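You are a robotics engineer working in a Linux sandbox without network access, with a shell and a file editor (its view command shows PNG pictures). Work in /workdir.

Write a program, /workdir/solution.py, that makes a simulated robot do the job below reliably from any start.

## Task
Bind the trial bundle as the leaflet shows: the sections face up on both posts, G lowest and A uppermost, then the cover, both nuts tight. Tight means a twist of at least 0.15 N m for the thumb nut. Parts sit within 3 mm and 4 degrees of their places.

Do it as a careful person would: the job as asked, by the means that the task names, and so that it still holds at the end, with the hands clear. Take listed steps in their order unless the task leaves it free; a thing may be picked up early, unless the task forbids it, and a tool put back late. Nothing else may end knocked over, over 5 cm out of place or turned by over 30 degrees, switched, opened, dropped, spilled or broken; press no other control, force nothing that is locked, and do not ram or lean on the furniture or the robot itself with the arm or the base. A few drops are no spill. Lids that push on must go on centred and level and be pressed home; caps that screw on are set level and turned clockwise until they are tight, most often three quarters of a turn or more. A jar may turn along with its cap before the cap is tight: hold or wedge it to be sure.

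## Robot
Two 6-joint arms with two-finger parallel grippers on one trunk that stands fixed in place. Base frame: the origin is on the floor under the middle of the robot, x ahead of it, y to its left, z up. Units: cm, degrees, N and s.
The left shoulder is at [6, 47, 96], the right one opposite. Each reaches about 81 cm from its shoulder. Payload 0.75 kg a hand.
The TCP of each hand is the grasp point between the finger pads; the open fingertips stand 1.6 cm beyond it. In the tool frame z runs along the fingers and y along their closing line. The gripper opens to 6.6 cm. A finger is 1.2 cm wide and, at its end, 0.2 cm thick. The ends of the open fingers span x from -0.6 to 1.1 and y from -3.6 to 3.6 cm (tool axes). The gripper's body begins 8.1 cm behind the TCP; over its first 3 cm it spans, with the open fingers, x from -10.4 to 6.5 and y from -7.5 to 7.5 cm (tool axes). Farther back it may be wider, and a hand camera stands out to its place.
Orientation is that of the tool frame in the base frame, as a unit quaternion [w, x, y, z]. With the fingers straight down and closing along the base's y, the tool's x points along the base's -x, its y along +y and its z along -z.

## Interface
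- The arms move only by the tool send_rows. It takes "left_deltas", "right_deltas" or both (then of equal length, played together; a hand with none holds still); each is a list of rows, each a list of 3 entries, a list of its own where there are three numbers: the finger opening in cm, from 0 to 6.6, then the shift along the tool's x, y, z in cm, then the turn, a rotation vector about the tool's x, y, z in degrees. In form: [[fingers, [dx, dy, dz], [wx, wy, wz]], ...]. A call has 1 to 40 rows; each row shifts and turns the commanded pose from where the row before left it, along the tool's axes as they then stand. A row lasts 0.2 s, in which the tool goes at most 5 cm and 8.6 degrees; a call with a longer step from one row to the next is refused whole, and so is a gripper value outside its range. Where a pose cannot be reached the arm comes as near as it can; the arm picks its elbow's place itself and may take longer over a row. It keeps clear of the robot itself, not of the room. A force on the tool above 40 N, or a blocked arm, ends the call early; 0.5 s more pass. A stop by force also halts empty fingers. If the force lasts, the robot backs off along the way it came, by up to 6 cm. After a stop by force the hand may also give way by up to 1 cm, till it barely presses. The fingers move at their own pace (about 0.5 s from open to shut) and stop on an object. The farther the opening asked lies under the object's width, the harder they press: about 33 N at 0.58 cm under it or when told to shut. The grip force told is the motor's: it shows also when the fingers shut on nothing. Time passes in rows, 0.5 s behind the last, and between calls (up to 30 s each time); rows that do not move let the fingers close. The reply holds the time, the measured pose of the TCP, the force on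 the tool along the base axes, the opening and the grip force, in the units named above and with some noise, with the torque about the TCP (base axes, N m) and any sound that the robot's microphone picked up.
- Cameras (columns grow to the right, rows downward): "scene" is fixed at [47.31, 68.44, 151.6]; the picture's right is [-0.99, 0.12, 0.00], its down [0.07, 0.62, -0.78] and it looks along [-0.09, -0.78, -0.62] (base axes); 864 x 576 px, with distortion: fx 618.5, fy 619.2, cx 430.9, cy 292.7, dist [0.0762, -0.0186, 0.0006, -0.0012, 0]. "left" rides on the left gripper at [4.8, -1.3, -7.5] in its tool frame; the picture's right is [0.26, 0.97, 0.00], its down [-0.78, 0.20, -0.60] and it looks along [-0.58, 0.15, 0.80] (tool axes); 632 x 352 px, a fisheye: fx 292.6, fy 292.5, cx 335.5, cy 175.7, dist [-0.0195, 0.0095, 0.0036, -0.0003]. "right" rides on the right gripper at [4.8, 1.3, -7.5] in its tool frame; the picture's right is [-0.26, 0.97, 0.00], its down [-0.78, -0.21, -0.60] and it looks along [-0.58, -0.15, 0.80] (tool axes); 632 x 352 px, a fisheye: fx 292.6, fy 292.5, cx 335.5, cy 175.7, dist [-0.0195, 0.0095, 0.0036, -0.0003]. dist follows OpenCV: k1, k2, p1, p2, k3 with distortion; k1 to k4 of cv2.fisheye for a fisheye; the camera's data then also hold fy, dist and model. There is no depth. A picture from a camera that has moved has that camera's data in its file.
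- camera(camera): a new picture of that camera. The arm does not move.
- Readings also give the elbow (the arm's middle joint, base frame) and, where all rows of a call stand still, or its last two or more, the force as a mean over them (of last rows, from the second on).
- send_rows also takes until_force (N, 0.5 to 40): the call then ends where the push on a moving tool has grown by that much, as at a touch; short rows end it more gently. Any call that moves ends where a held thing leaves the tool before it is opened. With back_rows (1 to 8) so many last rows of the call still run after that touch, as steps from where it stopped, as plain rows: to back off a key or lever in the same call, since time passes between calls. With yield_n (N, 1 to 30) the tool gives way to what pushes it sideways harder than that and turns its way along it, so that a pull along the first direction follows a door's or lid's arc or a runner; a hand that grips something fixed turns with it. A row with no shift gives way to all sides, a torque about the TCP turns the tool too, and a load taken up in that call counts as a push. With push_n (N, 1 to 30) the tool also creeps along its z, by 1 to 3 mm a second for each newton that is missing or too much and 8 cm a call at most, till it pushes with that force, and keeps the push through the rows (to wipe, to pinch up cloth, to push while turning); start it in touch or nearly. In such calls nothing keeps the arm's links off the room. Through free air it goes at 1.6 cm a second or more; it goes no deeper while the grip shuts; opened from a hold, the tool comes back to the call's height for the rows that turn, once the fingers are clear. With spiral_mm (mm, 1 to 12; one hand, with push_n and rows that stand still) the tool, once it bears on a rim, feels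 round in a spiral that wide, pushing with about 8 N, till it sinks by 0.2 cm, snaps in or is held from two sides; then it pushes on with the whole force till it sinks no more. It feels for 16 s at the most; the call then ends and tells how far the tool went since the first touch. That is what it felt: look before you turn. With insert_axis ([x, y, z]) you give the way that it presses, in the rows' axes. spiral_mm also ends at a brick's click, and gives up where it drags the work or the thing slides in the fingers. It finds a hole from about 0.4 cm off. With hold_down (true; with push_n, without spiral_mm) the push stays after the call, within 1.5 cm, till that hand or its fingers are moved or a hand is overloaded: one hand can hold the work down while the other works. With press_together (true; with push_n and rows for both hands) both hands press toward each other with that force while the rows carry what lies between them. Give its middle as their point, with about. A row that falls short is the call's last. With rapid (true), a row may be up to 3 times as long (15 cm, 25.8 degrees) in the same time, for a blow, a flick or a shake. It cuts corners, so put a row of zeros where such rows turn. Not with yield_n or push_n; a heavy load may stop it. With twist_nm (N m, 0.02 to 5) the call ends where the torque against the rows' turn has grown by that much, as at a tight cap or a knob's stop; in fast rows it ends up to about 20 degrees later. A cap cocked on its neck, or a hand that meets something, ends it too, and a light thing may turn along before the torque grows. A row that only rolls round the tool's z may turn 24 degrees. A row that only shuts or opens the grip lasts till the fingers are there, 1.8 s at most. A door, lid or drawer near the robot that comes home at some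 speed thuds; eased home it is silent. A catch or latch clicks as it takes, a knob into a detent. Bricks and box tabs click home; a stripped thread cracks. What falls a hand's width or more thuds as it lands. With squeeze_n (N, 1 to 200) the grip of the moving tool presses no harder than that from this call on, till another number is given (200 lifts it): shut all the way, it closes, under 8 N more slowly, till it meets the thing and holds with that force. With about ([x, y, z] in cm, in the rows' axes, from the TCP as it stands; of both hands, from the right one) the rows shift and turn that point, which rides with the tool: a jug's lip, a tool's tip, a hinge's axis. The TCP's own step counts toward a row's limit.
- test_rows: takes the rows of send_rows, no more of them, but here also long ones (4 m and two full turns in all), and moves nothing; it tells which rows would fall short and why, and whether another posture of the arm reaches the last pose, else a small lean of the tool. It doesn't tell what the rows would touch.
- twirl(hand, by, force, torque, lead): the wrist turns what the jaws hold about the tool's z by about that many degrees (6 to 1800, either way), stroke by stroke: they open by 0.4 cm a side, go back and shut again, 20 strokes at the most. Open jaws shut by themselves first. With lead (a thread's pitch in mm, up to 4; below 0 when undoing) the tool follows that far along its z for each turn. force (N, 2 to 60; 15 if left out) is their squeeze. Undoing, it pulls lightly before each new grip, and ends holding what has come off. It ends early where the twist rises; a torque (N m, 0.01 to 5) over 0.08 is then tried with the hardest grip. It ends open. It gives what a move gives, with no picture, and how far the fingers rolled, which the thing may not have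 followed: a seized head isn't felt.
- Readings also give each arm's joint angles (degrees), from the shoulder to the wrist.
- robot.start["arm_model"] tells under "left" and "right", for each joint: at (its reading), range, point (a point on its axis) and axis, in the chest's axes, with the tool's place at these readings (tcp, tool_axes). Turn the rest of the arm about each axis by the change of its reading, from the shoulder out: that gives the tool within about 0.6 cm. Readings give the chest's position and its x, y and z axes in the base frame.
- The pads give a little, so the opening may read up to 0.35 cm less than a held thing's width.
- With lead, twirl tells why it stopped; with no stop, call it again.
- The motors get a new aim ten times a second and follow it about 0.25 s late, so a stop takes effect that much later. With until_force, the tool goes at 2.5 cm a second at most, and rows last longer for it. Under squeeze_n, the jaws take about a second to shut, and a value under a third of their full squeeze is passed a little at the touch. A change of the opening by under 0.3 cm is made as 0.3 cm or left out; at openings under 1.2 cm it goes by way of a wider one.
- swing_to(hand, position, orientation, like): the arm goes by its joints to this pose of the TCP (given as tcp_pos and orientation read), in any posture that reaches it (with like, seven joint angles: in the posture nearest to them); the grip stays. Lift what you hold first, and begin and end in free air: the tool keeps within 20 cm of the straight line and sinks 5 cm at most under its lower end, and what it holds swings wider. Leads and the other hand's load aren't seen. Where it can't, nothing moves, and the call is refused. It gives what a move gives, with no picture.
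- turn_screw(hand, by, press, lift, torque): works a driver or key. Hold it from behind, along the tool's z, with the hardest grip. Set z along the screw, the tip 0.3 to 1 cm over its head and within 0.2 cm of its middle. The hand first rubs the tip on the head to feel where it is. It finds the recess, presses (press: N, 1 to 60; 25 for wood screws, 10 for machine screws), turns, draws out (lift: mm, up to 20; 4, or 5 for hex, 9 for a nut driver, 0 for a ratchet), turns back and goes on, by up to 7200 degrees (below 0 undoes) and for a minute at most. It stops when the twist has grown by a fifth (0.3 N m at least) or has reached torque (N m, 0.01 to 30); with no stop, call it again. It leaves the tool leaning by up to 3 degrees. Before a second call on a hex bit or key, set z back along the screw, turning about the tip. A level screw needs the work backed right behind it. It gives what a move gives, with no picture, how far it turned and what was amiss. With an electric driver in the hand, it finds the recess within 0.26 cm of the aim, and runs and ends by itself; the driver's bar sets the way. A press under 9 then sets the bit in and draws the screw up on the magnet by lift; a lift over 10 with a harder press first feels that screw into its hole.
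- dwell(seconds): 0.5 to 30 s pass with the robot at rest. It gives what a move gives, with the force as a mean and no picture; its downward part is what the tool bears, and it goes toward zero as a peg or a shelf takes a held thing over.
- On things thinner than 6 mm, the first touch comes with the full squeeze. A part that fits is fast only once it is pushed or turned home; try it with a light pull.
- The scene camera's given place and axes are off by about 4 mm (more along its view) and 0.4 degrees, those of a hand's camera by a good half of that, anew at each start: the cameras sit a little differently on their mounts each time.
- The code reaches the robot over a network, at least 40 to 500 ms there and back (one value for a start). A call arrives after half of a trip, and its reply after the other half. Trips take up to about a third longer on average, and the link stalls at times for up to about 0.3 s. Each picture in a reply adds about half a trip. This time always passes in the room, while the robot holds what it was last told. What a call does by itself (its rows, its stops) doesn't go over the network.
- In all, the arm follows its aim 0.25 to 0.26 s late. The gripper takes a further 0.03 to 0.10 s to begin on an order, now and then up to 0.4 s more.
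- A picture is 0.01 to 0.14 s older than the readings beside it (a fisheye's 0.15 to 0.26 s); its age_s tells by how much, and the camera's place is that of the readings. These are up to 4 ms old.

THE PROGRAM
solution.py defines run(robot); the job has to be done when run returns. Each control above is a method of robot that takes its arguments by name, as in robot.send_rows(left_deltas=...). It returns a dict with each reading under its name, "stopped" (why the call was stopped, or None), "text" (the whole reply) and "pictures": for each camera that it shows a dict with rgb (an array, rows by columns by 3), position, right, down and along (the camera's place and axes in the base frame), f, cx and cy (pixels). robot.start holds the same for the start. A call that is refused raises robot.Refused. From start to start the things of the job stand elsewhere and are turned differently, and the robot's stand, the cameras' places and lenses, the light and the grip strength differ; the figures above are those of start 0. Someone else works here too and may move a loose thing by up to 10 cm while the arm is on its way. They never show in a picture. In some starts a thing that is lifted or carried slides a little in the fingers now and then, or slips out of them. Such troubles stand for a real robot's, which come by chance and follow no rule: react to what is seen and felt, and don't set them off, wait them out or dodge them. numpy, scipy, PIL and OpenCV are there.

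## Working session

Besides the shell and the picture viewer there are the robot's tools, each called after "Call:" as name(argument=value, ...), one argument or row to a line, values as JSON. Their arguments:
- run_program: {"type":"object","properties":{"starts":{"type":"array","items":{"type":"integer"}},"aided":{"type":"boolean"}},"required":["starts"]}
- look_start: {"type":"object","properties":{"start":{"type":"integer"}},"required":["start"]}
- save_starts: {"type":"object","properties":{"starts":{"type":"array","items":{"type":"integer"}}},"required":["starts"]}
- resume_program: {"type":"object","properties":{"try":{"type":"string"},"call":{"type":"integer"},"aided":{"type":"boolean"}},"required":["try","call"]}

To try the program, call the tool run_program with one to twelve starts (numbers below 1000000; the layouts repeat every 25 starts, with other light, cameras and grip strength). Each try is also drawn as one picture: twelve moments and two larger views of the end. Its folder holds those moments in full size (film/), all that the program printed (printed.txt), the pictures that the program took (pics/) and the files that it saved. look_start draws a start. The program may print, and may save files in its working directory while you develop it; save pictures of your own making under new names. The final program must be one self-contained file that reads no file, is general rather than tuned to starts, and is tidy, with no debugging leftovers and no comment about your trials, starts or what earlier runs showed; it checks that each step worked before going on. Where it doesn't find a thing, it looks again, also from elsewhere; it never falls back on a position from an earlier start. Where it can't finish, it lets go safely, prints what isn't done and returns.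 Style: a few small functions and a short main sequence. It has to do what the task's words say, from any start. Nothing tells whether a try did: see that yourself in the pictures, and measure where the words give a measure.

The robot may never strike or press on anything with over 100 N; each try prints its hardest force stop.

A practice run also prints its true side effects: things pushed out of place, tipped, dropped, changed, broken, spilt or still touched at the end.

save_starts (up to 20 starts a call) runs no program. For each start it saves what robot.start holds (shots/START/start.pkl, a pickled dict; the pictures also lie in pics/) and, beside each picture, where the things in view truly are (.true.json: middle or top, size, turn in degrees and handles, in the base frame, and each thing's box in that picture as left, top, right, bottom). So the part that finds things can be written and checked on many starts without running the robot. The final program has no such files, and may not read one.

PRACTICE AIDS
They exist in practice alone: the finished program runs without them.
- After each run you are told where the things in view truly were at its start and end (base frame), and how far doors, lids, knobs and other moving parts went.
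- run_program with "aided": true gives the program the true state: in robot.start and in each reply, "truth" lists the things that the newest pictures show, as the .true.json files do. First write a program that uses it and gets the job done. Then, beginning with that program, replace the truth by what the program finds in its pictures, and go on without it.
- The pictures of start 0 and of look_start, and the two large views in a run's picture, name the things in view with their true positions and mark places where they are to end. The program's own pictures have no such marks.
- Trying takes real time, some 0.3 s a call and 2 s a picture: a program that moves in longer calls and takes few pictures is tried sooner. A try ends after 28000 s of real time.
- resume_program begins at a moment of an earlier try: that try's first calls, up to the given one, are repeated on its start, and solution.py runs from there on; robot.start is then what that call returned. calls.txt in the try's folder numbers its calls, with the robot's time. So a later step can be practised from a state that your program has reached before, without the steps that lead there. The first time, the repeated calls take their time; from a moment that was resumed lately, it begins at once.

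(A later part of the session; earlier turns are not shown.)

View /workdir/view/sheet0.png

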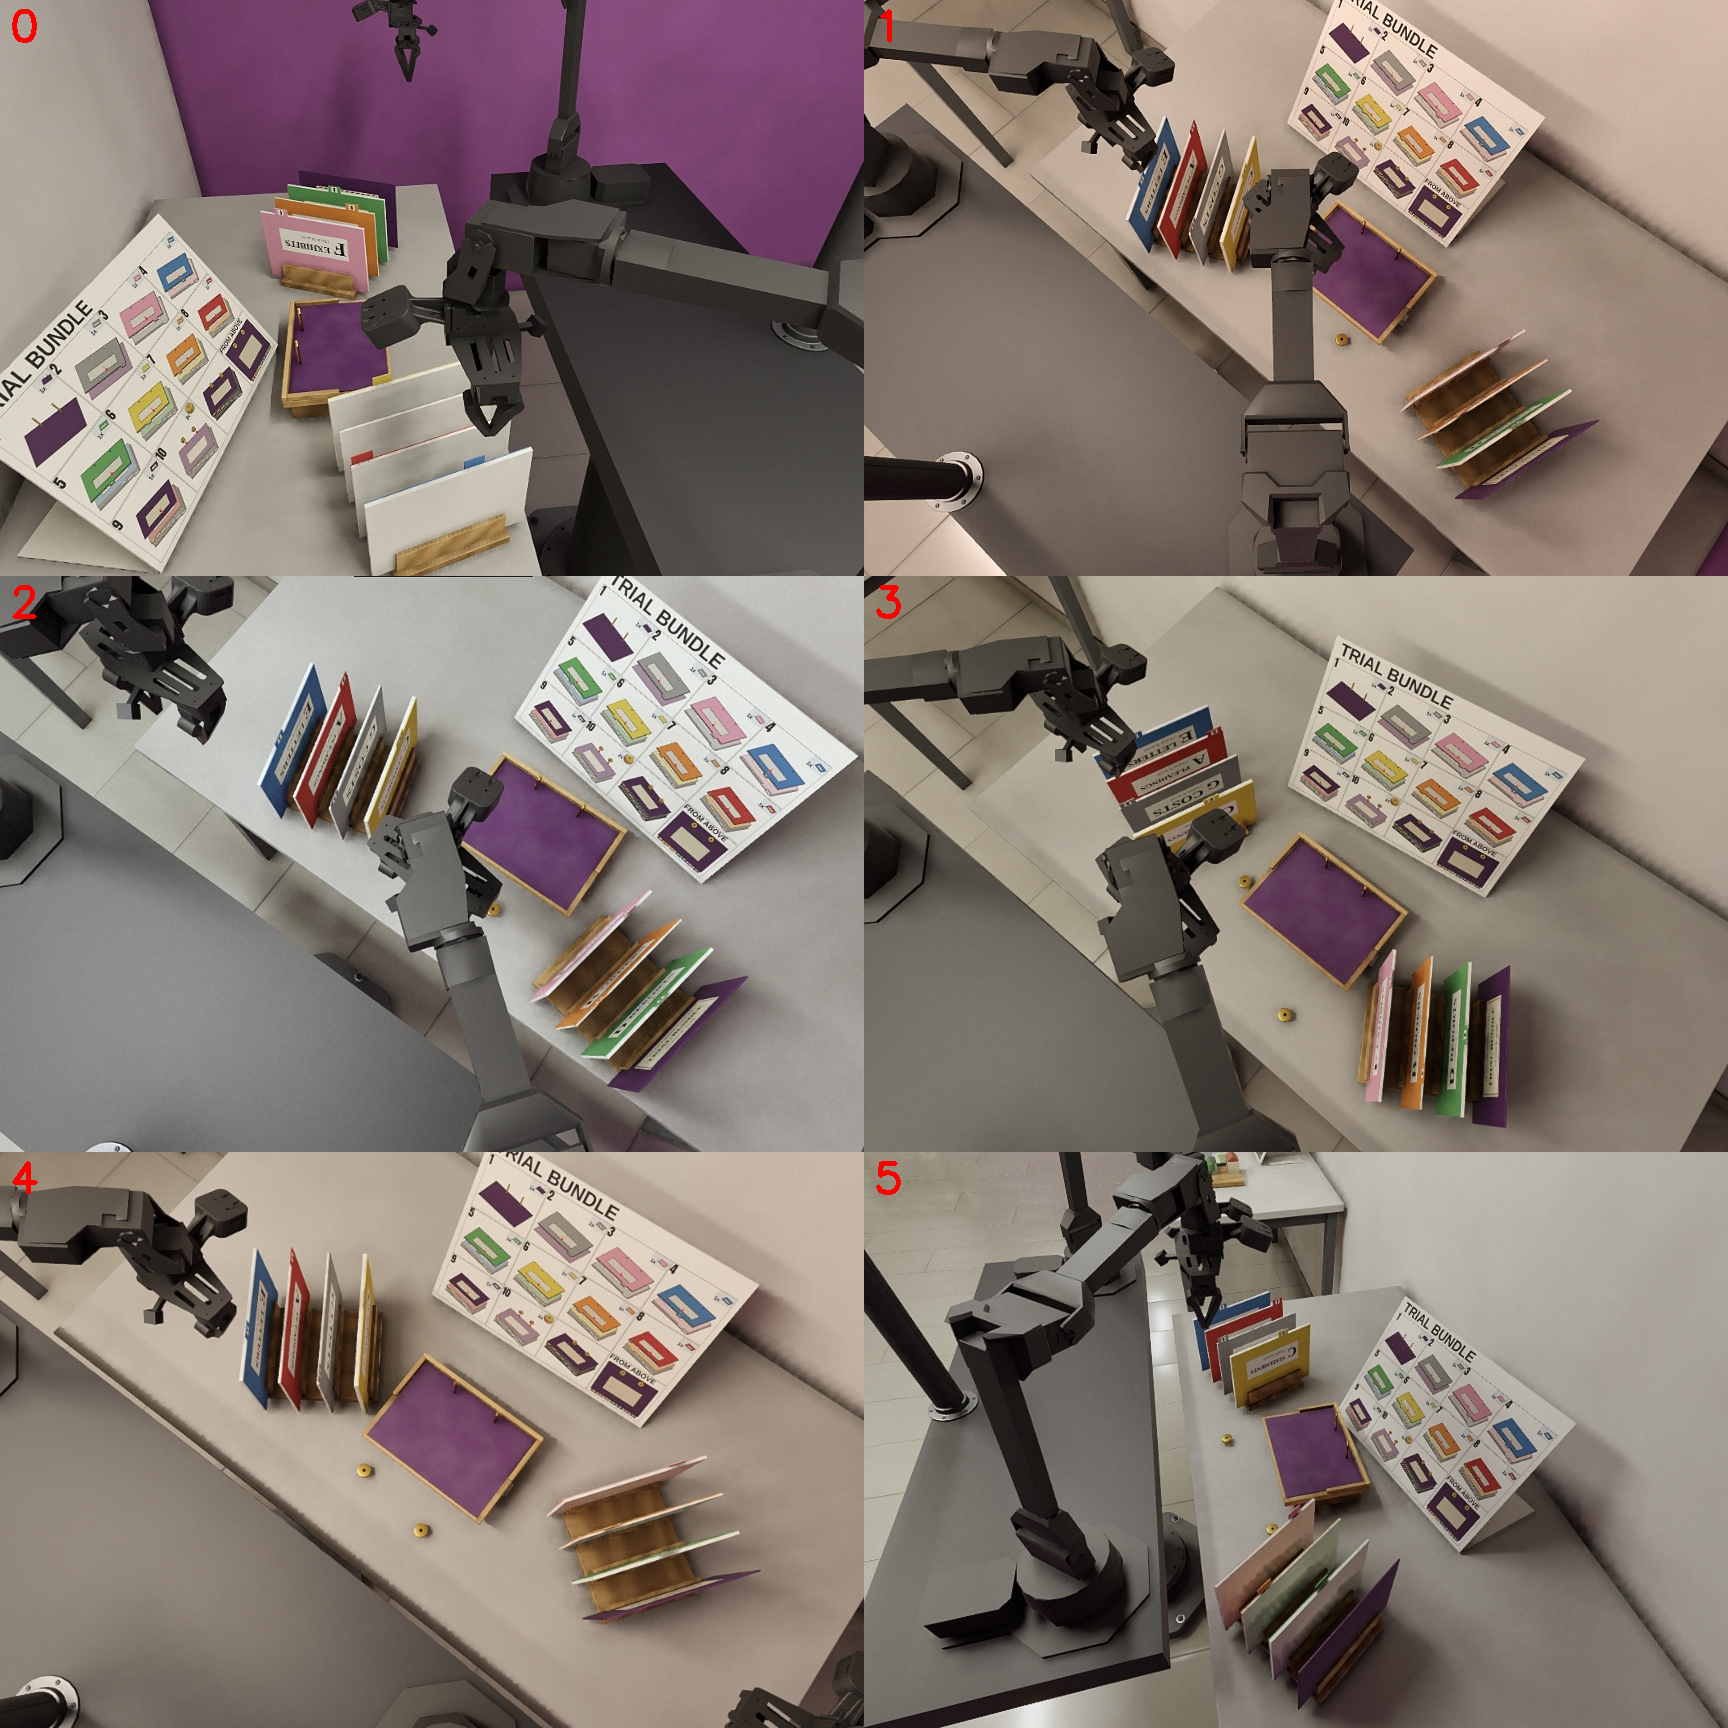

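View /workdir/view/sheet1.png

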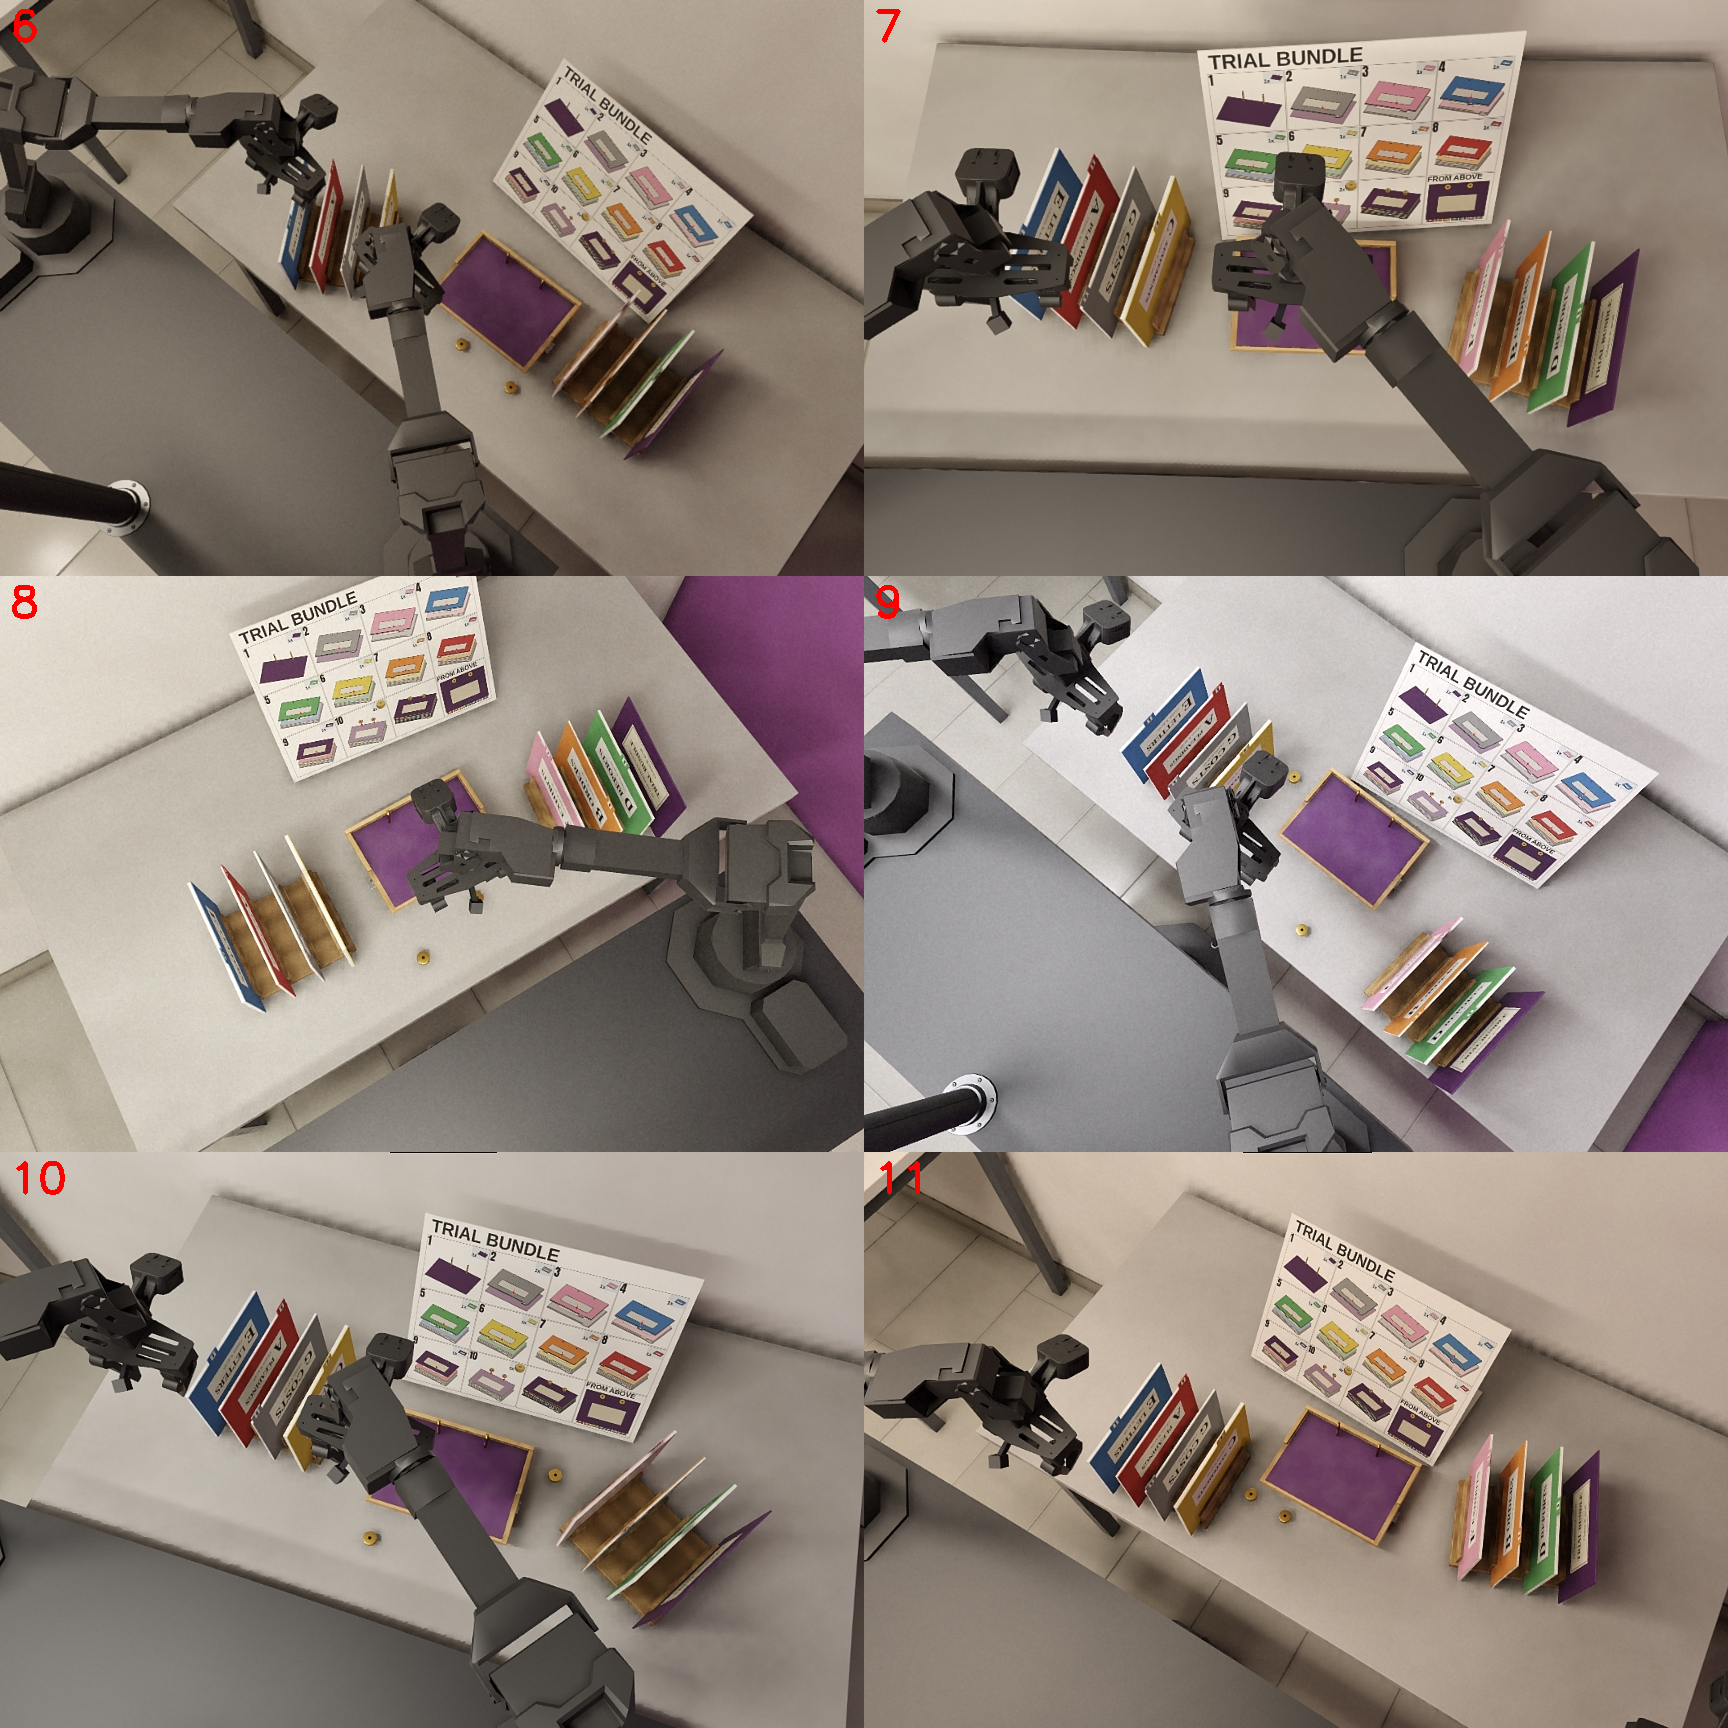

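```bash
cd /workdir && cat > dev/truths.py <<'EOF'
import json,glob
def load(s):
    T={}
    for c in ['scene','left','right']:
        for t in json.load(open(f'shots/{s}/pics/000_{c}.true.json'))['things']:
            key=(t['name'],tuple(t['centre']) if 'centre' in t else None)
            T[key]=t
    return list(T.values())
if __name__=='__main__':
    names=set()
    for s in range(30):
        T=load(s)
        print('---',s, ' | '.join(f"{t['name'][:6]} {t['centre'][0]},{t['centre'][1]} y{t['yaw']:.0f}" for t in sorted(T,key=lambda t:-t['centre'][1]) if t['name'] in ('paper sorter','back board','thumb nut','leaflet') or 'jig' in t['name']), [t['name'][:3] for t in sorted(T,key=lambda t:-t['centre'][1]) if 'section' in t['name'] or 'cover' in t['name']])
        for t in T: names.add(t['name'])
    print(names)
    for t in load(4): print(t)
EOF
python3 dev/truths.py
```

```text
--- 0 paper  41.8,16.9 y-75 | thumb  38.1,-22.7 y101 | paper  54.3,-41.4 y-114 ['let', 'ple', 'cos', 'sta', 'exh', 'ord', 'rep', 'fro']
--- 1 paper  39.6,5.9 y-63 | leafle 75.5,-13.5 y-91 | thumb  38.7,-16.4 y-33 | back b 48.5,-25.0 y-90 | thumb  37.8,-30.5 y-178 ['let', 'ple', 'cos', 'sta', 'exh', 'ord', 'rep', 'fro']
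--- 2 paper  44.9,11.2 y-74 | thumb  40.4,-6.1 y-70 | back b 53.5,-20.0 y-90 | thumb  40.5,-21.3 y-74 | paper  40.3,-44.3 y-101 ['let', 'ple', 'cos', 'sta', 'exh', 'ord', 'rep', 'fro']
--- 3 paper  49.0,17.6 y-112 | thumb  45.0,-0.3 y115 | back b 48.5,-15.0 y-90 | thumb  31.6,-20.9 y79 ['let', 'ple', 'cos', 'sta', 'exh', 'ord', 'rep', 'fro']
--- 4 paper  42.8,7.0 y-55 | thumb  31.6,-11.5 y-71 | back b 43.5,-20.0 y-90 | thumb  29.5,-24.7 y165 | paper  47.5,-52.0 y-125 ['let', 'ple', 'cos', 'sta', 'exh', 'ord', 'rep', 'fro']
--- 5 paper  42.2,7.3 y-67 | thumb  32.2,-13.3 y69 | back b 48.5,-25.0 y-90 | thumb  37.5,-38.7 y156 ['let', 'ple', 'cos', 'sta', 'exh', 'ord', 'rep', 'fro']
--- 6 paper  38.9,6.2 y-59 | thumb  38.1,-23.7 y37 | back b 48.5,-25.0 y-90 | thumb  37.6,-36.0 y97 ['let', 'ple', 'cos', 'sta', 'exh', 'ord', 'rep', 'fro']
--- 7 paper  48.3,5.1 y-103 | back b 43.5,-25.0 y-90 | leafle 65.7,-30.5 y-84 | thumb  34.0,-39.5 y163 | thumb  40.5,-40.2 y117 ['let', 'ple', 'cos', 'sta', 'exh', 'ord', 'rep', 'fro']
--- 8 paper  47.3,14.4 y-92 | thumb  31.8,-4.4 y-78 | back b 48.5,-15.0 y-90 | thumb  36.1,-18.1 y-93 | paper  40.8,-45.4 y-100 ['let', 'ple', 'cos', 'sta', 'exh', 'ord', 'rep', 'fro']
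--- 9 paper  47.9,11.7 y-89 | thumb  57.7,-2.6 y10 | back b 53.5,-20.0 y-90 | thumb  34.7,-23.2 y83 ['let', 'ple', 'cos', 'sta', 'exh', 'ord', 'rep', 'fro']
--- 10 paper  49.1,11.5 y-95 | thumb  30.7,-10.5 y-147 | back b 43.5,-20.0 y-90 | leafle 70.1,-26.5 y-89 | thumb  50.6,-36.4 y178 ['let', 'ple', 'cos', 'sta', 'exh', 'ord', 'rep', 'fro']
--- 11 paper  41.8,6.6 y-88 | thumb  43.7,-7.2 y62 | thumb  43.2,-14.7 y-59 | paper  60.9,-50.6 y-71 ['let', 'ple', 'cos', 'sta', 'exh', 'ord', 'rep', 'fro']
--- 12 paper  43.0,14.8 y-90 | thumb  18.3,-4.2 y-104 | back b 38.5,-15.0 y-90 | leafle 69.0,-15.8 y-85 | thumb  26.7,-26.8 y46 ['let', 'ple', 'cos', 'sta', 'exh', 'ord', 'rep', 'fro']
--- 13 paper  40.8,20.6 y-116 | thumb  33.4,-7.8 y-97 | thumb  36.0,-22.8 y-71 | paper  53.0,-42.2 y-84 ['let', 'ple', 'cos', 'sta', 'exh', 'ord', 'rep', 'fro']
--- 14 paper  44.5,9.4 y-123 | thumb  34.3,-15.5 y-54 | back b 43.5,-20.0 y-90 | thumb  28.9,-22.8 y153 | paper  38.8,-48.5 y-110 ['let', 'ple', 'cos', 'sta', 'exh', 'ord', 'rep', 'fro']
--- 15 paper  46.3,14.9 y-62 | thumb  33.4,-2.5 y-19 | leafle 72.6,-14.3 y-94 | back b 43.5,-15.0 y-90 | thumb  29.0,-18.4 y-76 ['let', 'ple', 'cos', 'sta', 'exh', 'ord', 'rep', 'fro']
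--- 16 paper  48.1,11.2 y-75 | thumb  29.8,-9.1 y-149 | thumb  26.9,-19.9 y-21 | back b 43.5,-20.0 y-90 ['let', 'ple', 'cos', 'sta', 'exh', 'ord', 'rep', 'fro']
--- 17 paper  40.1,8.6 y-112 | thumb  28.3,-17.5 y178 | back b 43.5,-20.0 y-90 | thumb  31.8,-23.1 y-36 ['let', 'ple', 'cos', 'sta', 'exh', 'ord', 'rep', 'fro']
--- 18 paper  36.8,14.0 y-91 | thumb  45.1,0.8 y108 | thumb  31.3,-3.2 y147 | back b 48.5,-15.0 y-90 | paper  42.9,-42.1 y-122 ['let', 'ple', 'cos', 'sta', 'exh', 'ord', 'rep', 'fro']
--- 19 paper  40.9,10.1 y-86 | thumb  40.9,-5.0 y-129 | back b 53.5,-20.0 y-90 | thumb  61.0,-36.4 y0 ['let', 'ple', 'cos', 'sta', 'exh', 'ord', 'rep', 'fro']
--- 20 paper  37.1,16.2 y-86 | thumb  23.7,-11.1 y84 | thumb  37.7,-31.4 y-2 | paper  45.5,-46.7 y-69 ['let', 'ple', 'cos', 'sta', 'exh', 'ord', 'rep', 'fro']
--- 21 paper  44.3,11.5 y-97 | thumb  31.3,-14.4 y172 | back b 43.5,-20.0 y-90 | thumb  51.7,-35.6 y-94 ['let', 'ple', 'cos', 'sta', 'exh', 'ord', 'rep', 'fro']
--- 22 thumb  42.1,-4.4 y55 | thumb  31.4,-11.5 y6 | paper  48.1,-49.2 y-53 ['let', 'ple', 'cos', 'sta', 'exh', 'ord', 'rep', 'fro']
--- 23 paper  44.1,17.3 y-89 | thumb  36.2,-13.9 y75 | thumb  31.6,-25.4 y154 | paper  48.0,-47.5 y-77 ['let', 'ple', 'cos', 'sta', 'exh', 'ord', 'rep', 'fro']
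--- 24 paper  46.0,8.5 y-101 | back b 43.5,-20.0 y-90 | thumb  23.6,-29.0 y-52 | thumb  22.5,-33.6 y172 ['let', 'ple', 'cos', 'sta', 'exh', 'ord', 'rep', 'fro']
--- 25 paper  41.8,16.9 y-75 | thumb  38.1,-22.7 y101 | thumb  58.0,-25.0 y-169 | paper  54.3,-41.4 y-114 ['let', 'ple', 'cos', 'sta', 'exh', 'ord', 'rep', 'fro']
--- 26 paper  39.6,5.9 y-63 | thumb  38.7,-16.4 y-33 | back b 48.5,-25.0 y-90 | thumb  37.8,-30.5 y-178 ['let', 'ple', 'cos', 'sta', 'exh', 'ord', 'rep', 'fro']
--- 27 paper  44.9,11.2 y-74 | thumb  40.4,-6.0 y-70 | back b 53.5,-20.0 y-90 | thumb  40.6,-21.3 y-74 ['let', 'ple', 'cos', 'sta', 'exh', 'ord', 'rep', 'fro']
--- 28 paper  49.0,17.5 y-112 | thumb  45.0,-0.3 y115 | back b 48.5,-15.0 y-90 | thumb  31.6,-20.9 y79 | paper  42.8,-41.2 y-60 ['let', 'ple', 'cos', 'sta', 'exh', 'ord', 'rep', 'fro']
--- 29 paper  42.8,7.0 y-55 | thumb  31.6,-11.5 y-71 | back b 43.5,-20.0 y-90 | thumb  29.5,-24.7 y165 | paper  47.5,-52.0 y-125 ['let', 'ple', 'cos', 'sta', 'exh', 'ord', 'rep', 'fro']
{'exhibits section', 'statements section', 'front cover', 'back board', 'costs section', 'reports section', 'letters section', 'orders section', 'thumb nut', 'pleadings section', 'leaflet', 'paper sorter'}
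{'name': 'costs section', 'centre': [44.4, 4.7, 83.5], 'size': [21.0, 16.2, 0.4], 'yaw': -145.0, 'tilt': 90, 'foot_top_z': [75.4, 91.6]}
{'name': 'exhibits section', 'centre': [52.2, -45.3, 83.5], 'size': [21.0, 16.2, 0.6], 'yaw': -35.0, 'tilt': 90, 'foot_top_z': [75.4, 91.6], 'box': [559, 209, 585, 253]}
{'name': 'letters section', 'centre': [38.1, 13.7, 83.5], 'size': [21.0, 16.2, 0.6], 'yaw': -145.0, 'tilt': 90, 'foot_top_z': [75.4, 91.6]}
{'name': 'reports section', 'centre': [45.9, -54.3, 83.5], 'size': [21.0, 16.2, 0.6], 'yaw': -35.0, 'tilt': 90, 'foot_top_z': [75.4, 91.6], 'box': [478, 62, 622, 261]}
{'name': 'statements section', 'centre': [47.6, 0.2, 83.5], 'size': [21.0, 16.2, 0.7], 'yaw': -145.0, 'tilt': 90, 'foot_top_z': [75.4, 91.6]}
{'name': 'orders section', 'centre': [49.1, -49.8, 83.5], 'size': [21.0, 16.2, 0.4], 'yaw': -35.0, 'tilt': 90, 'foot_top_z': [75.4, 91.6], 'box': [542, 96, 621, 240]}
{'name': 'pleadings section', 'centre': [41.3, 9.2, 83.5], 'size': [21.0, 16.2, 0.5], 'yaw': -145.0, 'tilt': 90, 'foot_top_z': [75.4, 91.6]}
{'name': 'front cover', 'centre': [42.7, -58.8, 83.1], 'size': [21.6, 15.4, 0.2], 'yaw': -35.0, 'tilt': 90, 'foot_top_z': [75.4, 90.8], 'box': [417, 20, 604, 269]}
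{'name': 'thumb nut', 'centre': [31.6, -11.5, 74.6], 'size': [2.3, 2.3, 1.3], 'yaw': -71.0, 'tilt': 0, 'foot_top_z': [74.0, 75.3]}
{'name': 'thumb nut', 'centre': [29.5, -24.7, 74.6], 'size': [2.3, 2.3, 1.3], 'yaw': 165.0, 'tilt': 0, 'foot_top_z': [74.0, 75.3], 'box': [629, -7, 639, 11]}
{'name': 'paper sorter', 'centre': [42.8, 7.0, 76.5], 'size': [20.0, 16.0, 5.0], 'yaw': -55.0, 'tilt': 0, 'foot_top_z': [74.0, 79.0]}
{'name': 'paper sorter', 'centre': [47.5, -52.0, 76.5], 'size': [20.0, 16.0, 5.0], 'yaw': -125.0, 'tilt': 0, 'foot_top_z': [74.0, 79.0], 'box': [417, 38, 515, 172]}
{'name': 'back board', 'centre': [43.5, -20.0, 82.7], 'size': [21.6, 15.4, 5.4], 'yaw': -90.0, 'tilt': 0, 'foot_top_z': [80.0, 85.4], 'box': [622, 35, 665, 137]}
```

```bash
cd /workdir && cat > solution.py <<'EOF'
import numpy as np, pickle, time
from scipy.spatial.transform import Rotation as Rot

def quat(R):
    q=Rot.from_matrix(R).as_quat(); return [float(q[3]),float(q[0]),float(q[1]),float(q[2])]
def mat(q): return Rot.from_quat([q[1],q[2],q[3],q[0]]).as_matrix()
DOWN=np.diag([-1.,1.,-1.])
def look_R(hand_cam_along, z_tilt=0): pass
LOG=[]
def show(tag,r,h):
    print(tag, 'clock',r['clock'], r[h+'_tcp_pos'], r[h+'_orientation'], 'F',r[h+'_wrist_force'], 'J',r[h+'_joint angles'], r['stopped'], list(r.get('pictures',{}).keys()))
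def run(robot):
    print([m for m in dir(robot) if not m.startswith('_')])
    s=robot.start
    print(s.get('truth'))
    bx,by=43.5,-20
    r=robot.send_rows(right_deltas=[[6.6,[0,0,-1],[0,0,0]]]*3); show('up3',r,'right'); print(r['text']); print(r.keys())
    for i in range(3):
        r=robot.send_rows(right_deltas=[[6.6,[0,0,0],[0,0,0]]]*2); show('still',r,'right')
    for i in range(6):
        r=robot.send_rows(right_deltas=[[6.6,[0.1,0,0],[0,0,0]]]); show('x+.1',r,'right')
    for i in range(6):
        r=robot.send_rows(right_deltas=[[6.6,[-0.1,0,0],[0,0,0]]]); show('x-.1',r,'right')
    poses=[([bx-8,by,100],0,0),([bx-3,by,92],0,0),([bx+4,by,93],20,0),([bx+2,by,88],0,0),([bx-12,by,86],-30,0),([bx-3,by-12,88],0,70),([bx+10,by,104],-35,0),([bx-2,by-18,97],0,-80)]
    for p,pitch,yaw in poses:
        R=Rot.from_euler('z',yaw,degrees=True).as_matrix()@Rot.from_euler('y',pitch,degrees=True).as_matrix()@DOWN
        try:
            r=robot.swing_to(hand='right',position=p,orientation=quat(R)); show(f'swing {p} {np.round(quat(R),3)}',r,'right')
            c=robot.camera(camera='right'); show('cam',c,'right') if 'clock' in c else print(c.keys())
        except robot.Refused as e: print('refused',e)
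    print(r['text'])
    print(c['text'])
    print(robot.test_rows(right_deltas=[[6.6,[0,0,-50],[0,0,0]]])['text'])
    c=robot.camera(camera='scene')
EOF
```

```text
(no output)
```

Call:
run_program(
  starts=[4],
  aided=true,
)

```text
start 4: the program ran to its end; ended at 31 s after 34 calls; force stops 0; side effects: none; picture: runs/004_start4/film.png
truly, at the start (base frame, cm): costs section middle [44.4, 4.7, 83.5], turned -145.0 degrees; exhibits section middle [52.2, -45.3, 83.5], turned -35.0 degrees; letters section middle [38.1, 13.7, 83.5], turned -145.0 degrees; reports section middle [45.9, -54.3, 83.5], turned -35.0 degrees; statements section middle [47.6, 0.2, 83.5], turned -145.0 degrees; orders section middle [49.1, -49.8, 83.5], turned -35.0 degrees; pleadings section middle [41.3, 9.2, 83.5], turned -145.0 degrees; front cover middle [42.7, -58.8, 83.1], turned -35.0 degrees; thumb nut middle [31.6, -11.5, 74.6], turned -71.0 degrees; thumb nut middle [29.5, -24.7, 74.6], turned 165.0 degrees; paper sorter middle [42.8, 7.0, 76.5], turned -55.0 degrees; paper sorter middle [47.5, -52.0, 76.5], turned -125.0 degrees; back board middle [43.5, -20.0, 82.7], turned -90.0 degrees
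truly, at the end (base frame, cm): costs section middle [44.4, 4.7, 83.5], turned -145.0 degrees; exhibits section middle [52.2, -45.3, 83.5], turned -35.0 degrees; letters section middle [38.1, 13.7, 83.5], turned -145.0 degrees; reports section middle [45.9, -54.3, 83.5], turned -35.0 degrees; statements section middle [47.6, 0.2, 83.5], turned -145.0 degrees; orders section middle [49.1, -49.8, 83.5], turned -35.0 degrees; pleadings section middle [41.3, 9.2, 83.5], turned -145.0 degrees; front cover middle [42.7, -58.8, 83.1], turned -35.0 degrees; thumb nut middle [31.6, -11.5, 74.6], turned -71.0 degrees; thumb nut middle [29.5, -24.7, 74.6], turned 165.0 degrees; back board middle [43.5, -20.0, 82.7], turned -90.0 degrees; paper sorter middle [47.5, -52.0, 76.5], turned -125.0 degrees; paper sorter middle [42.8, 7.0, 76.5], turned -55.0 degrees; leaflet middle [73.8, -21.6, 87.3], turned -87.0 degrees
.0, -0.004] F [-4.4, -3.1, -0.6] J [38.2, 19.4, 0.0, 91.3, 0.2, 70.3, 38.2] None []
dict_keys(['stopped', 'text', 'taken', 'truth', 'pictures'])
swing [47.5, -20, 93] [-0.174  0.     0.985  0.   ] clock 20.1 [47.26, -20.07, 92.31] [-0.178, 0.001, 0.984, -0.005] F [-13.1, -7.1, -2.7] J [29.4, 45.1, 0.0, 48.7, 9.7, 104.4, 30.4] None []
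dict_keys(['stopped', 'text', 'taken', 'truth', 'pictures'])
swing [45.5, -20, 88] [0. 0. 1. 0.] clock 21.8 [45.2, -20.26, 85.88] [-0.023, 0.002, 1.0, -0.012] F [8.4, 6.1, -1.6] J [34.1, 32.4, 0.0, 81.8, 0.4, 68.7, 34.2] None []
dict_keys(['stopped', 'text', 'taken', 'truth', 'pictures'])
swing [31.5, -20, 86] [0.259 0.    0.966 0.   ] clock 23.8 [31.47, -20.36, 84.8] [0.248, -0.001, 0.969, -0.017] F [4.0, 6.1, -2.7] J [59.8, 10.5, 0.0, 127.0, -44.7, 37.9, 94.7] None []
dict_keys(['stopped', 'text', 'taken', 'truth', 'pictures'])
swing [40.5, -32, 88] [ 0.    -0.574  0.819  0.   ] clock 26.6 [40.1, -32.13, 87.55] [-0.007, -0.574, 0.819, 0.001] F [-7.3, -3.0, 0.0] J [23.6, 12.7, 0.0, 110.6, -0.2, 57.6, -46.4] None []
dict_keys(['stopped', 'text', 'taken', 'truth', 'pictures'])
swing [53.5, -20, 104] [0.301 0.    0.954 0.   ] clock 28.9 [53.27, -20.2, 103.16] [0.292, -0.004, 0.956, -0.005] F [-8.3, -6.5, -3.5] J [36.7, 18.6, 0.0, 76.8, -23.4, 58.7, 43.9] None []
dict_keys(['stopped', 'text', 'taken', 'truth', 'pictures'])
swing [41.5, -38, 97] [0.    0.643 0.766 0.   ] clock 30.5 [41.69, -37.88, 95.77] [-0.006, 0.639, 0.769, -0.012] F [8.3, 1.8, -0.2] J [14.5, 5.8, 0.0, 102.8, -0.3, 73.0, 93.9] None []
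dict_keys(['stopped', 'text', 'taken', 'truth', 'pictures'])
clock: 30.5
left_tcp_pos: [32.67, 13.66, 100.61]
left_orientation: [-0.004, 0.0, 1.0, 0.005]
left_wrist_force: [-2.8, 2.7, -1.7]
left_torque: [-0.11, -0.17, 0.03]
left_gripper_width: 6.6
left_grasp_force: 0.1
left_joint angles: [51.3, 14.2, 0.0, 81.6, 0.0, 84.9, 51.3]
left_elbow: [14.21, 36.68, 123.61]
right_tcp_pos: [41.69, -37.88, 95.77]
right_orientation: [-0.006, 0.639, 0.769, -0.012]
right_wrist_force: [8.3, 1.8, -0.2]
right_torque: [0.01, -0.21, 0.01]
right_gripper_width: 6.6
right_grasp_force: 0.1
right_joint angles: [14.5, 5.8, 0.0, 102.8, -0.3, 73.0, 93.9]
right_elbow: [14.58, -44.8, 125.29]
chest position: [0.0, 0.01, 95.99]
chest axes: [[1.0, 0.0, 0.0], [0.0, 1.0, 0.0], [0.0, 0.0, 1.0]]
taken
right hand would fall short: row 1 (row 1: joint 5 at its end (1 is at the shoulder); short by 25.2 cm and 0.0 degrees; no clear posture reaches the last pose from here)
```

```bash
cd /workdir && ls -R runs/004_start4 | head -80; head -c 6000 runs/004_start4/printed.txt | cut -c1-420; cat runs/004_start4/calls.txt | head -40 | cut -c1-200
```

```text
runs/004_start4:
calls.txt
film
film.png
pics
printed.txt
solution.py

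runs/004_start4/film:
00_0s.png
01_5s.png
02_5s.png
03_10s.png
04_17s.png
05_17s.png
06_22s.png
07_22s.png
08_29s.png
09_31s.png
10_31s.png
11_31s.png

runs/004_start4/pics:
000_left.json
000_left.png
000_right.json
000_right.png
000_scene.json
000_scene.png
021_right.json
021_right.png
023_right.json
023_right.png
025_right.json
025_right.png
027_right.json
027_right.png
030_right.json
030_right.png
032_right.json
032_right.png
035_right.json
035_right.png
037_right.json
037_right.png
039_scene.json
039_scene.png
['Refused', 'start']
[{'name': 'costs section', 'centre': [44.4, 4.7, 83.5], 'size': [21.0, 16.2, 0.4], 'yaw': -145.0, 'tilt': 90, 'foot_top_z': [75.4, 91.6]}, {'name': 'exhibits section', 'centre': [52.2, -45.3, 83.5], 'size': [21.0, 16.2, 0.6], 'yaw': -35.0, 'tilt': 90, 'foot_top_z': [75.4, 91.6]}, {'name': 'letters section', 'centre': [38.1, 13.7, 83.5], 'size': [21.0, 16.2, 0.6], 'yaw': -145.0, 'tilt': 90, 'foot_top_z': [75.4, 91.6]}
up3 clock 1.2 [32.23, -72.06, 101.55] [-0.021, 0.001, 1.0, 0.019] F [-2.0, 1.0, -4.3] J [-43.7, 3.4, 0.0, 94.5, -0.1, 85.4, -43.7] None []
clock: 1.2
left_tcp_pos: [32.67, 13.66, 100.61]
left_orientation: [-0.004, 0.0, 1.0, 0.005]
left_wrist_force: [-1.9, 3.6, -2.5]
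left_torque: [-0.16, -0.12, -0.02]
left_gripper_width: 6.6
left_grasp_force: 0.0
left_joint angles: [51.3, 14.2, 0.0, 81.7, 0.0, 84.9, 51.3]
left_elbow: [14.21, 36.68, 123.61]
right_tcp_pos: [32.23, -72.06, 101.55]
right_orientation: [-0.021, 0.001, 1.0, 0.019]
right_wrist_force: [-2.0, 1.0, -4.3]
right_torque: [-0.12, -0.16, -0.01]
right_gripper_width: 6.6
right_grasp_force: 0.0
right_joint angles: [-43.7, 3.4, 0.0, 94.5, -0.1, 85.4, -43.7]
right_elbow: [11.59, -52.29, 125.58]
right joints allow a turn about the tool's z of: [210.0, -130.0]
chest position: [0.0, 0.01, 95.99]
chest axes: [[1.0, 0.0, 0.0], [0.0, 1.0, 0.0], [0.0, 0.0, 1.0]]
dict_keys(['stopped', 'text', 'clock', 'left_tcp_pos', 'left_orientation', 'left_wrist_force', 'left_torque', 'left_gripper_width', 'left_grasp_force', 'left_joint angles', 'left_elbow', 'right_tcp_pos', 'right_orientation', 'right_wrist_force', 'right_torque', 'right_gripper_width', 'right_grasp_force', 'right_joint angles', 'right_elbow', "right joints allow a turn about the tool's z of", 'chest position', 'chest a
still clock 2.2 [32.23, -72.05, 101.56] [-0.021, 0.001, 1.0, 0.019] F [-2.1, 1.8, -4.8] J [-43.7, 3.4, 0.0, 94.5, -0.1, 85.4, -43.7] None []
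still clock 3.3 [32.23, -72.05, 101.56] [-0.021, 0.001, 1.0, 0.019] F [-2.2, 1.9, -4.2] J [-43.7, 3.4, 0.0, 94.5, -0.1, 85.4, -43.7] None []
still clock 4.4 [32.23, -72.05, 101.57] [-0.021, 0.001, 1.0, 0.019] F [-1.9, 2.3, -4.3] J [-43.7, 3.4, 0.0, 94.5, -0.1, 85.4, -43.7] None []
x+.1 clock 5.2 [32.23, -72.06, 101.6] [-0.021, 0.001, 1.0, 0.019] F [-1.2, 1.0, -4.5] J [-43.7, 3.4, 0.0, 94.4, -0.1, 85.5, -43.7] None []
x+.1 clock 6.0 [32.22, -72.05, 101.6] [-0.021, 0.001, 1.0, 0.019] F [-0.6, 0.6, -3.4] J [-43.7, 3.4, 0.0, 94.4, -0.1, 85.5, -43.7] None []
x+.1 clock 6.9 [32.22, -72.05, 101.6] [-0.021, 0.001, 1.0, 0.019] F [1.1, 0.1, -3.4] J [-43.7, 3.4, 0.0, 94.4, -0.1, 85.5, -43.7] None []
x+.1 clock 7.7 [32.19, -72.09, 101.6] [-0.021, 0.001, 1.0, 0.019] F [2.1, -1.8, -1.6] J [-43.8, 3.4, 0.0, 94.4, -0.1, 85.5, -43.8] None []
x+.1 clock 8.6 [32.1, -72.2, 101.61] [-0.02, 0.0, 1.0, 0.019] F [5.3, -5.1, 0.2] J [-44.0, 3.3, 0.0, 94.4, -0.1, 85.5, -44.0] None []
x+.1 clock 9.4 [32.07, -72.22, 101.72] [-0.019, 0.0, 1.0, 0.018] F [5.4, -5.8, 1.2] J [-44.0, 3.1, 0.0, 94.4, -0.1, 85.5, -44.0] None []
x-.1 clock 10.2 [32.05, -72.24, 101.73] [-0.019, 0.0, 1.0, 0.018] F [3.9, -3.8, -0.2] J [-44.0, 3.1, 0.0, 94.4, -0.1, 85.5, -44.1] None []
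x-.1 clock 11.1 [32.04, -72.24, 101.73] [-0.019, 0.0, 1.0, 0.018] F [2.8, -3.3, -0.7] J [-44.1, 3.1, 0.0, 94.4, -0.1, 85.5, -44.1] None []
x-.1 clock 11.9 [32.04, -72.23, 101.73] [-0.019, 0.0, 1.0, 0.018] F [1.3, -1.7, -2.5] J [-44.1, 3.1, 0.0, 94.4, -0.1, 85.5, -44.1] None []
x-.1 clock 12.8 [32.07, -72.2, 101.73] [-0.019, 0.0, 1.0, 0.018] F [-0.2, -1.3, -2.6] J [-44.0, 3.1, 0.0, 94.4, -0.1, 85.5, -44.1] None []
x-.1 clock 13.6 [32.14, -72.07, 101.72] [-0.02, 0.0, 1.0, 0.018] F [-1.6, 1.2, -3.6] J [-43.8, 3.1, 0.0, 94.4, -0.1, 85.6, -43.8] None []
x-.1 clock 14.4 [32.15, -72.04, 101.72] [-0.02, 0.0, 1.0, 0.018] F [-1.5, 1.6, -3.8] J [-43.7, 3.1, 0.0, 94.4, -0.1, 85.6, -43.8] None []
swing [35.5, -20, 100] [0. 0. 1. 0.] clock 16.9 [35.28, -20.36, 99.52] [-0.009, 0.001, 1.0, -0.005] F [-4.6, -3.6, -1.0] J [42.2, 8.8, 0.0, 91.3, 0.2, 81.1, 42.2] None []
dict_keys(['stopped', 'text', 'taken', 'truth', 'pictures'])
swing [40.5, -20, 92] [0. 0. 1. 0.] clock 18.2 [40.0, -20.18, 91.72] [-0.008, 0.001, 1.0, -0.004] F [-4.4, -3.1, -0.6] J [38.2, 19.4, 0.0, 91.3, 0.2, 70.3, 38.2] None []
dict_keys(['stopped', 'text', 'taken', 'truth', 'pictures'])
swing [47.5, -20, 93] [-0.174  0.     0.985  0.   ] clock 20.1 [47.26, -20.07, 92.31] [-0.178, 0.001, 0.984, -0.005] F [-13.1, -7.1, -2.7] J [29.4, 45.1, 0.0, 48.7, 9.7, 104.4, 30.4] None []
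dict_keys(['stopped', 'text', 'taken', 'truth', 'pictures'])
swing [45.5, -20, 88] [0
1 1.2 s send_rows
2 2.2 s send_rows
3 3.3 s send_rows
4 4.4 s send_rows
5 5.2 s send_rows
6 6.0 s send_rows
7 6.9 s send_rows
8 7.7 s send_rows
9 8.6 s send_rows
10 9.4 s send_rows
11 10.2 s send_rows
12 11.1 s send_rows
13 11.9 s send_rows
14 12.8 s send_rows
15 13.6 s send_rows
16 14.4 s send_rows
17 16.9 s swing_to
18 17.1 s camera
19 18.2 s swing_to
20 18.3 s camera
21 20.1 s swing_to
22 20.2 s camera
23 21.8 s swing_to
24 22.0 s camera
25 23.8 s swing_to
26 23.9 s camera
27 26.6 s swing_to
28 26.8 s camera
29 28.9 s swing_to
30 29.0 s camera
31 30.5 s swing_to
32 30.6 s camera
33 30.9 s test_rows
34 31.0 s camera
```

View /workdir/runs/004_start4/film.png

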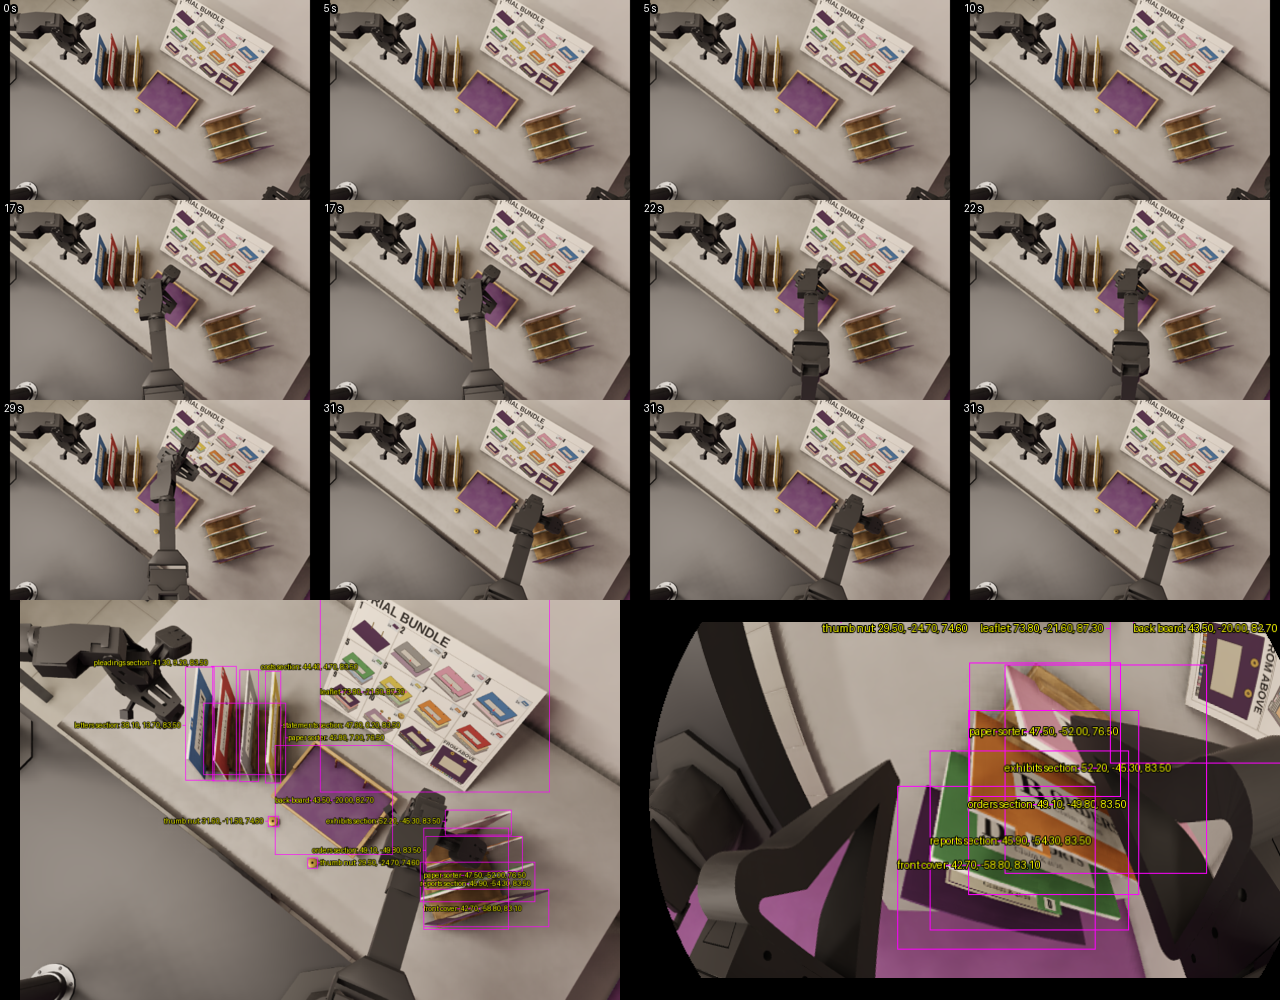

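```bash
cd /workdir && cat > dev/mont.py <<'EOF'
import sys, cv2, numpy as np
def mont(files,out,cols=2,scale=1.0,rot=False,label=True):
    ims=[]
    for f in files:
        im=cv2.imread(f) if isinstance(f,str) else f
        if rot: im=im[::-1,::-1].copy()
        if scale!=1: im=cv2.resize(im,None,fx=scale,fy=scale,interpolation=cv2.INTER_CUBIC if scale>1 else cv2.INTER_AREA)
        if isinstance(f,str) and label: cv2.putText(im,f.split('/')[-1],(5,18),0,0.55,(0,255,255),1)
        ims.append(im)
    H=max(i.shape[0] for i in ims); W=max(i.shape[1] for i in ims)
    ims=[cv2.copyMakeBorder(i,0,H-i.shape[0],0,W-i.shape[1],0) for i in ims]
    while len(ims)%cols: ims.append(np.zeros_like(ims[0]))
    cv2.imwrite(out,np.vstack([np.hstack(ims[i:i+cols]) for i in range(0,len(ims),cols)]))
if __name__=='__main__':
    mont(sys.argv[5:],sys.argv[1],int(sys.argv[2]),float(sys.argv[3]),sys.argv[4]=='1')
EOF
python3 dev/mont.py view/a.png 2 1.3 1 runs/004_start4/pics/0[23]*_right.png; cat runs/004_start4/pics/021_right.json
```

```text
{"position": [30.68, -18.89, 107.06], "right": [0.2574, 0.9663, -0.0144], "down": [0.7848, -0.2004, 0.5865], "along": [0.5638, -0.1622, -0.8099], "f": 292.6, "cx": 335.5, "cy": 175.7, "fy": 292.5, "dist": [-0.0195, 0.0095, 0.0036, -0.0003], "model": "fisheye", "age_s": 0.225}
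```

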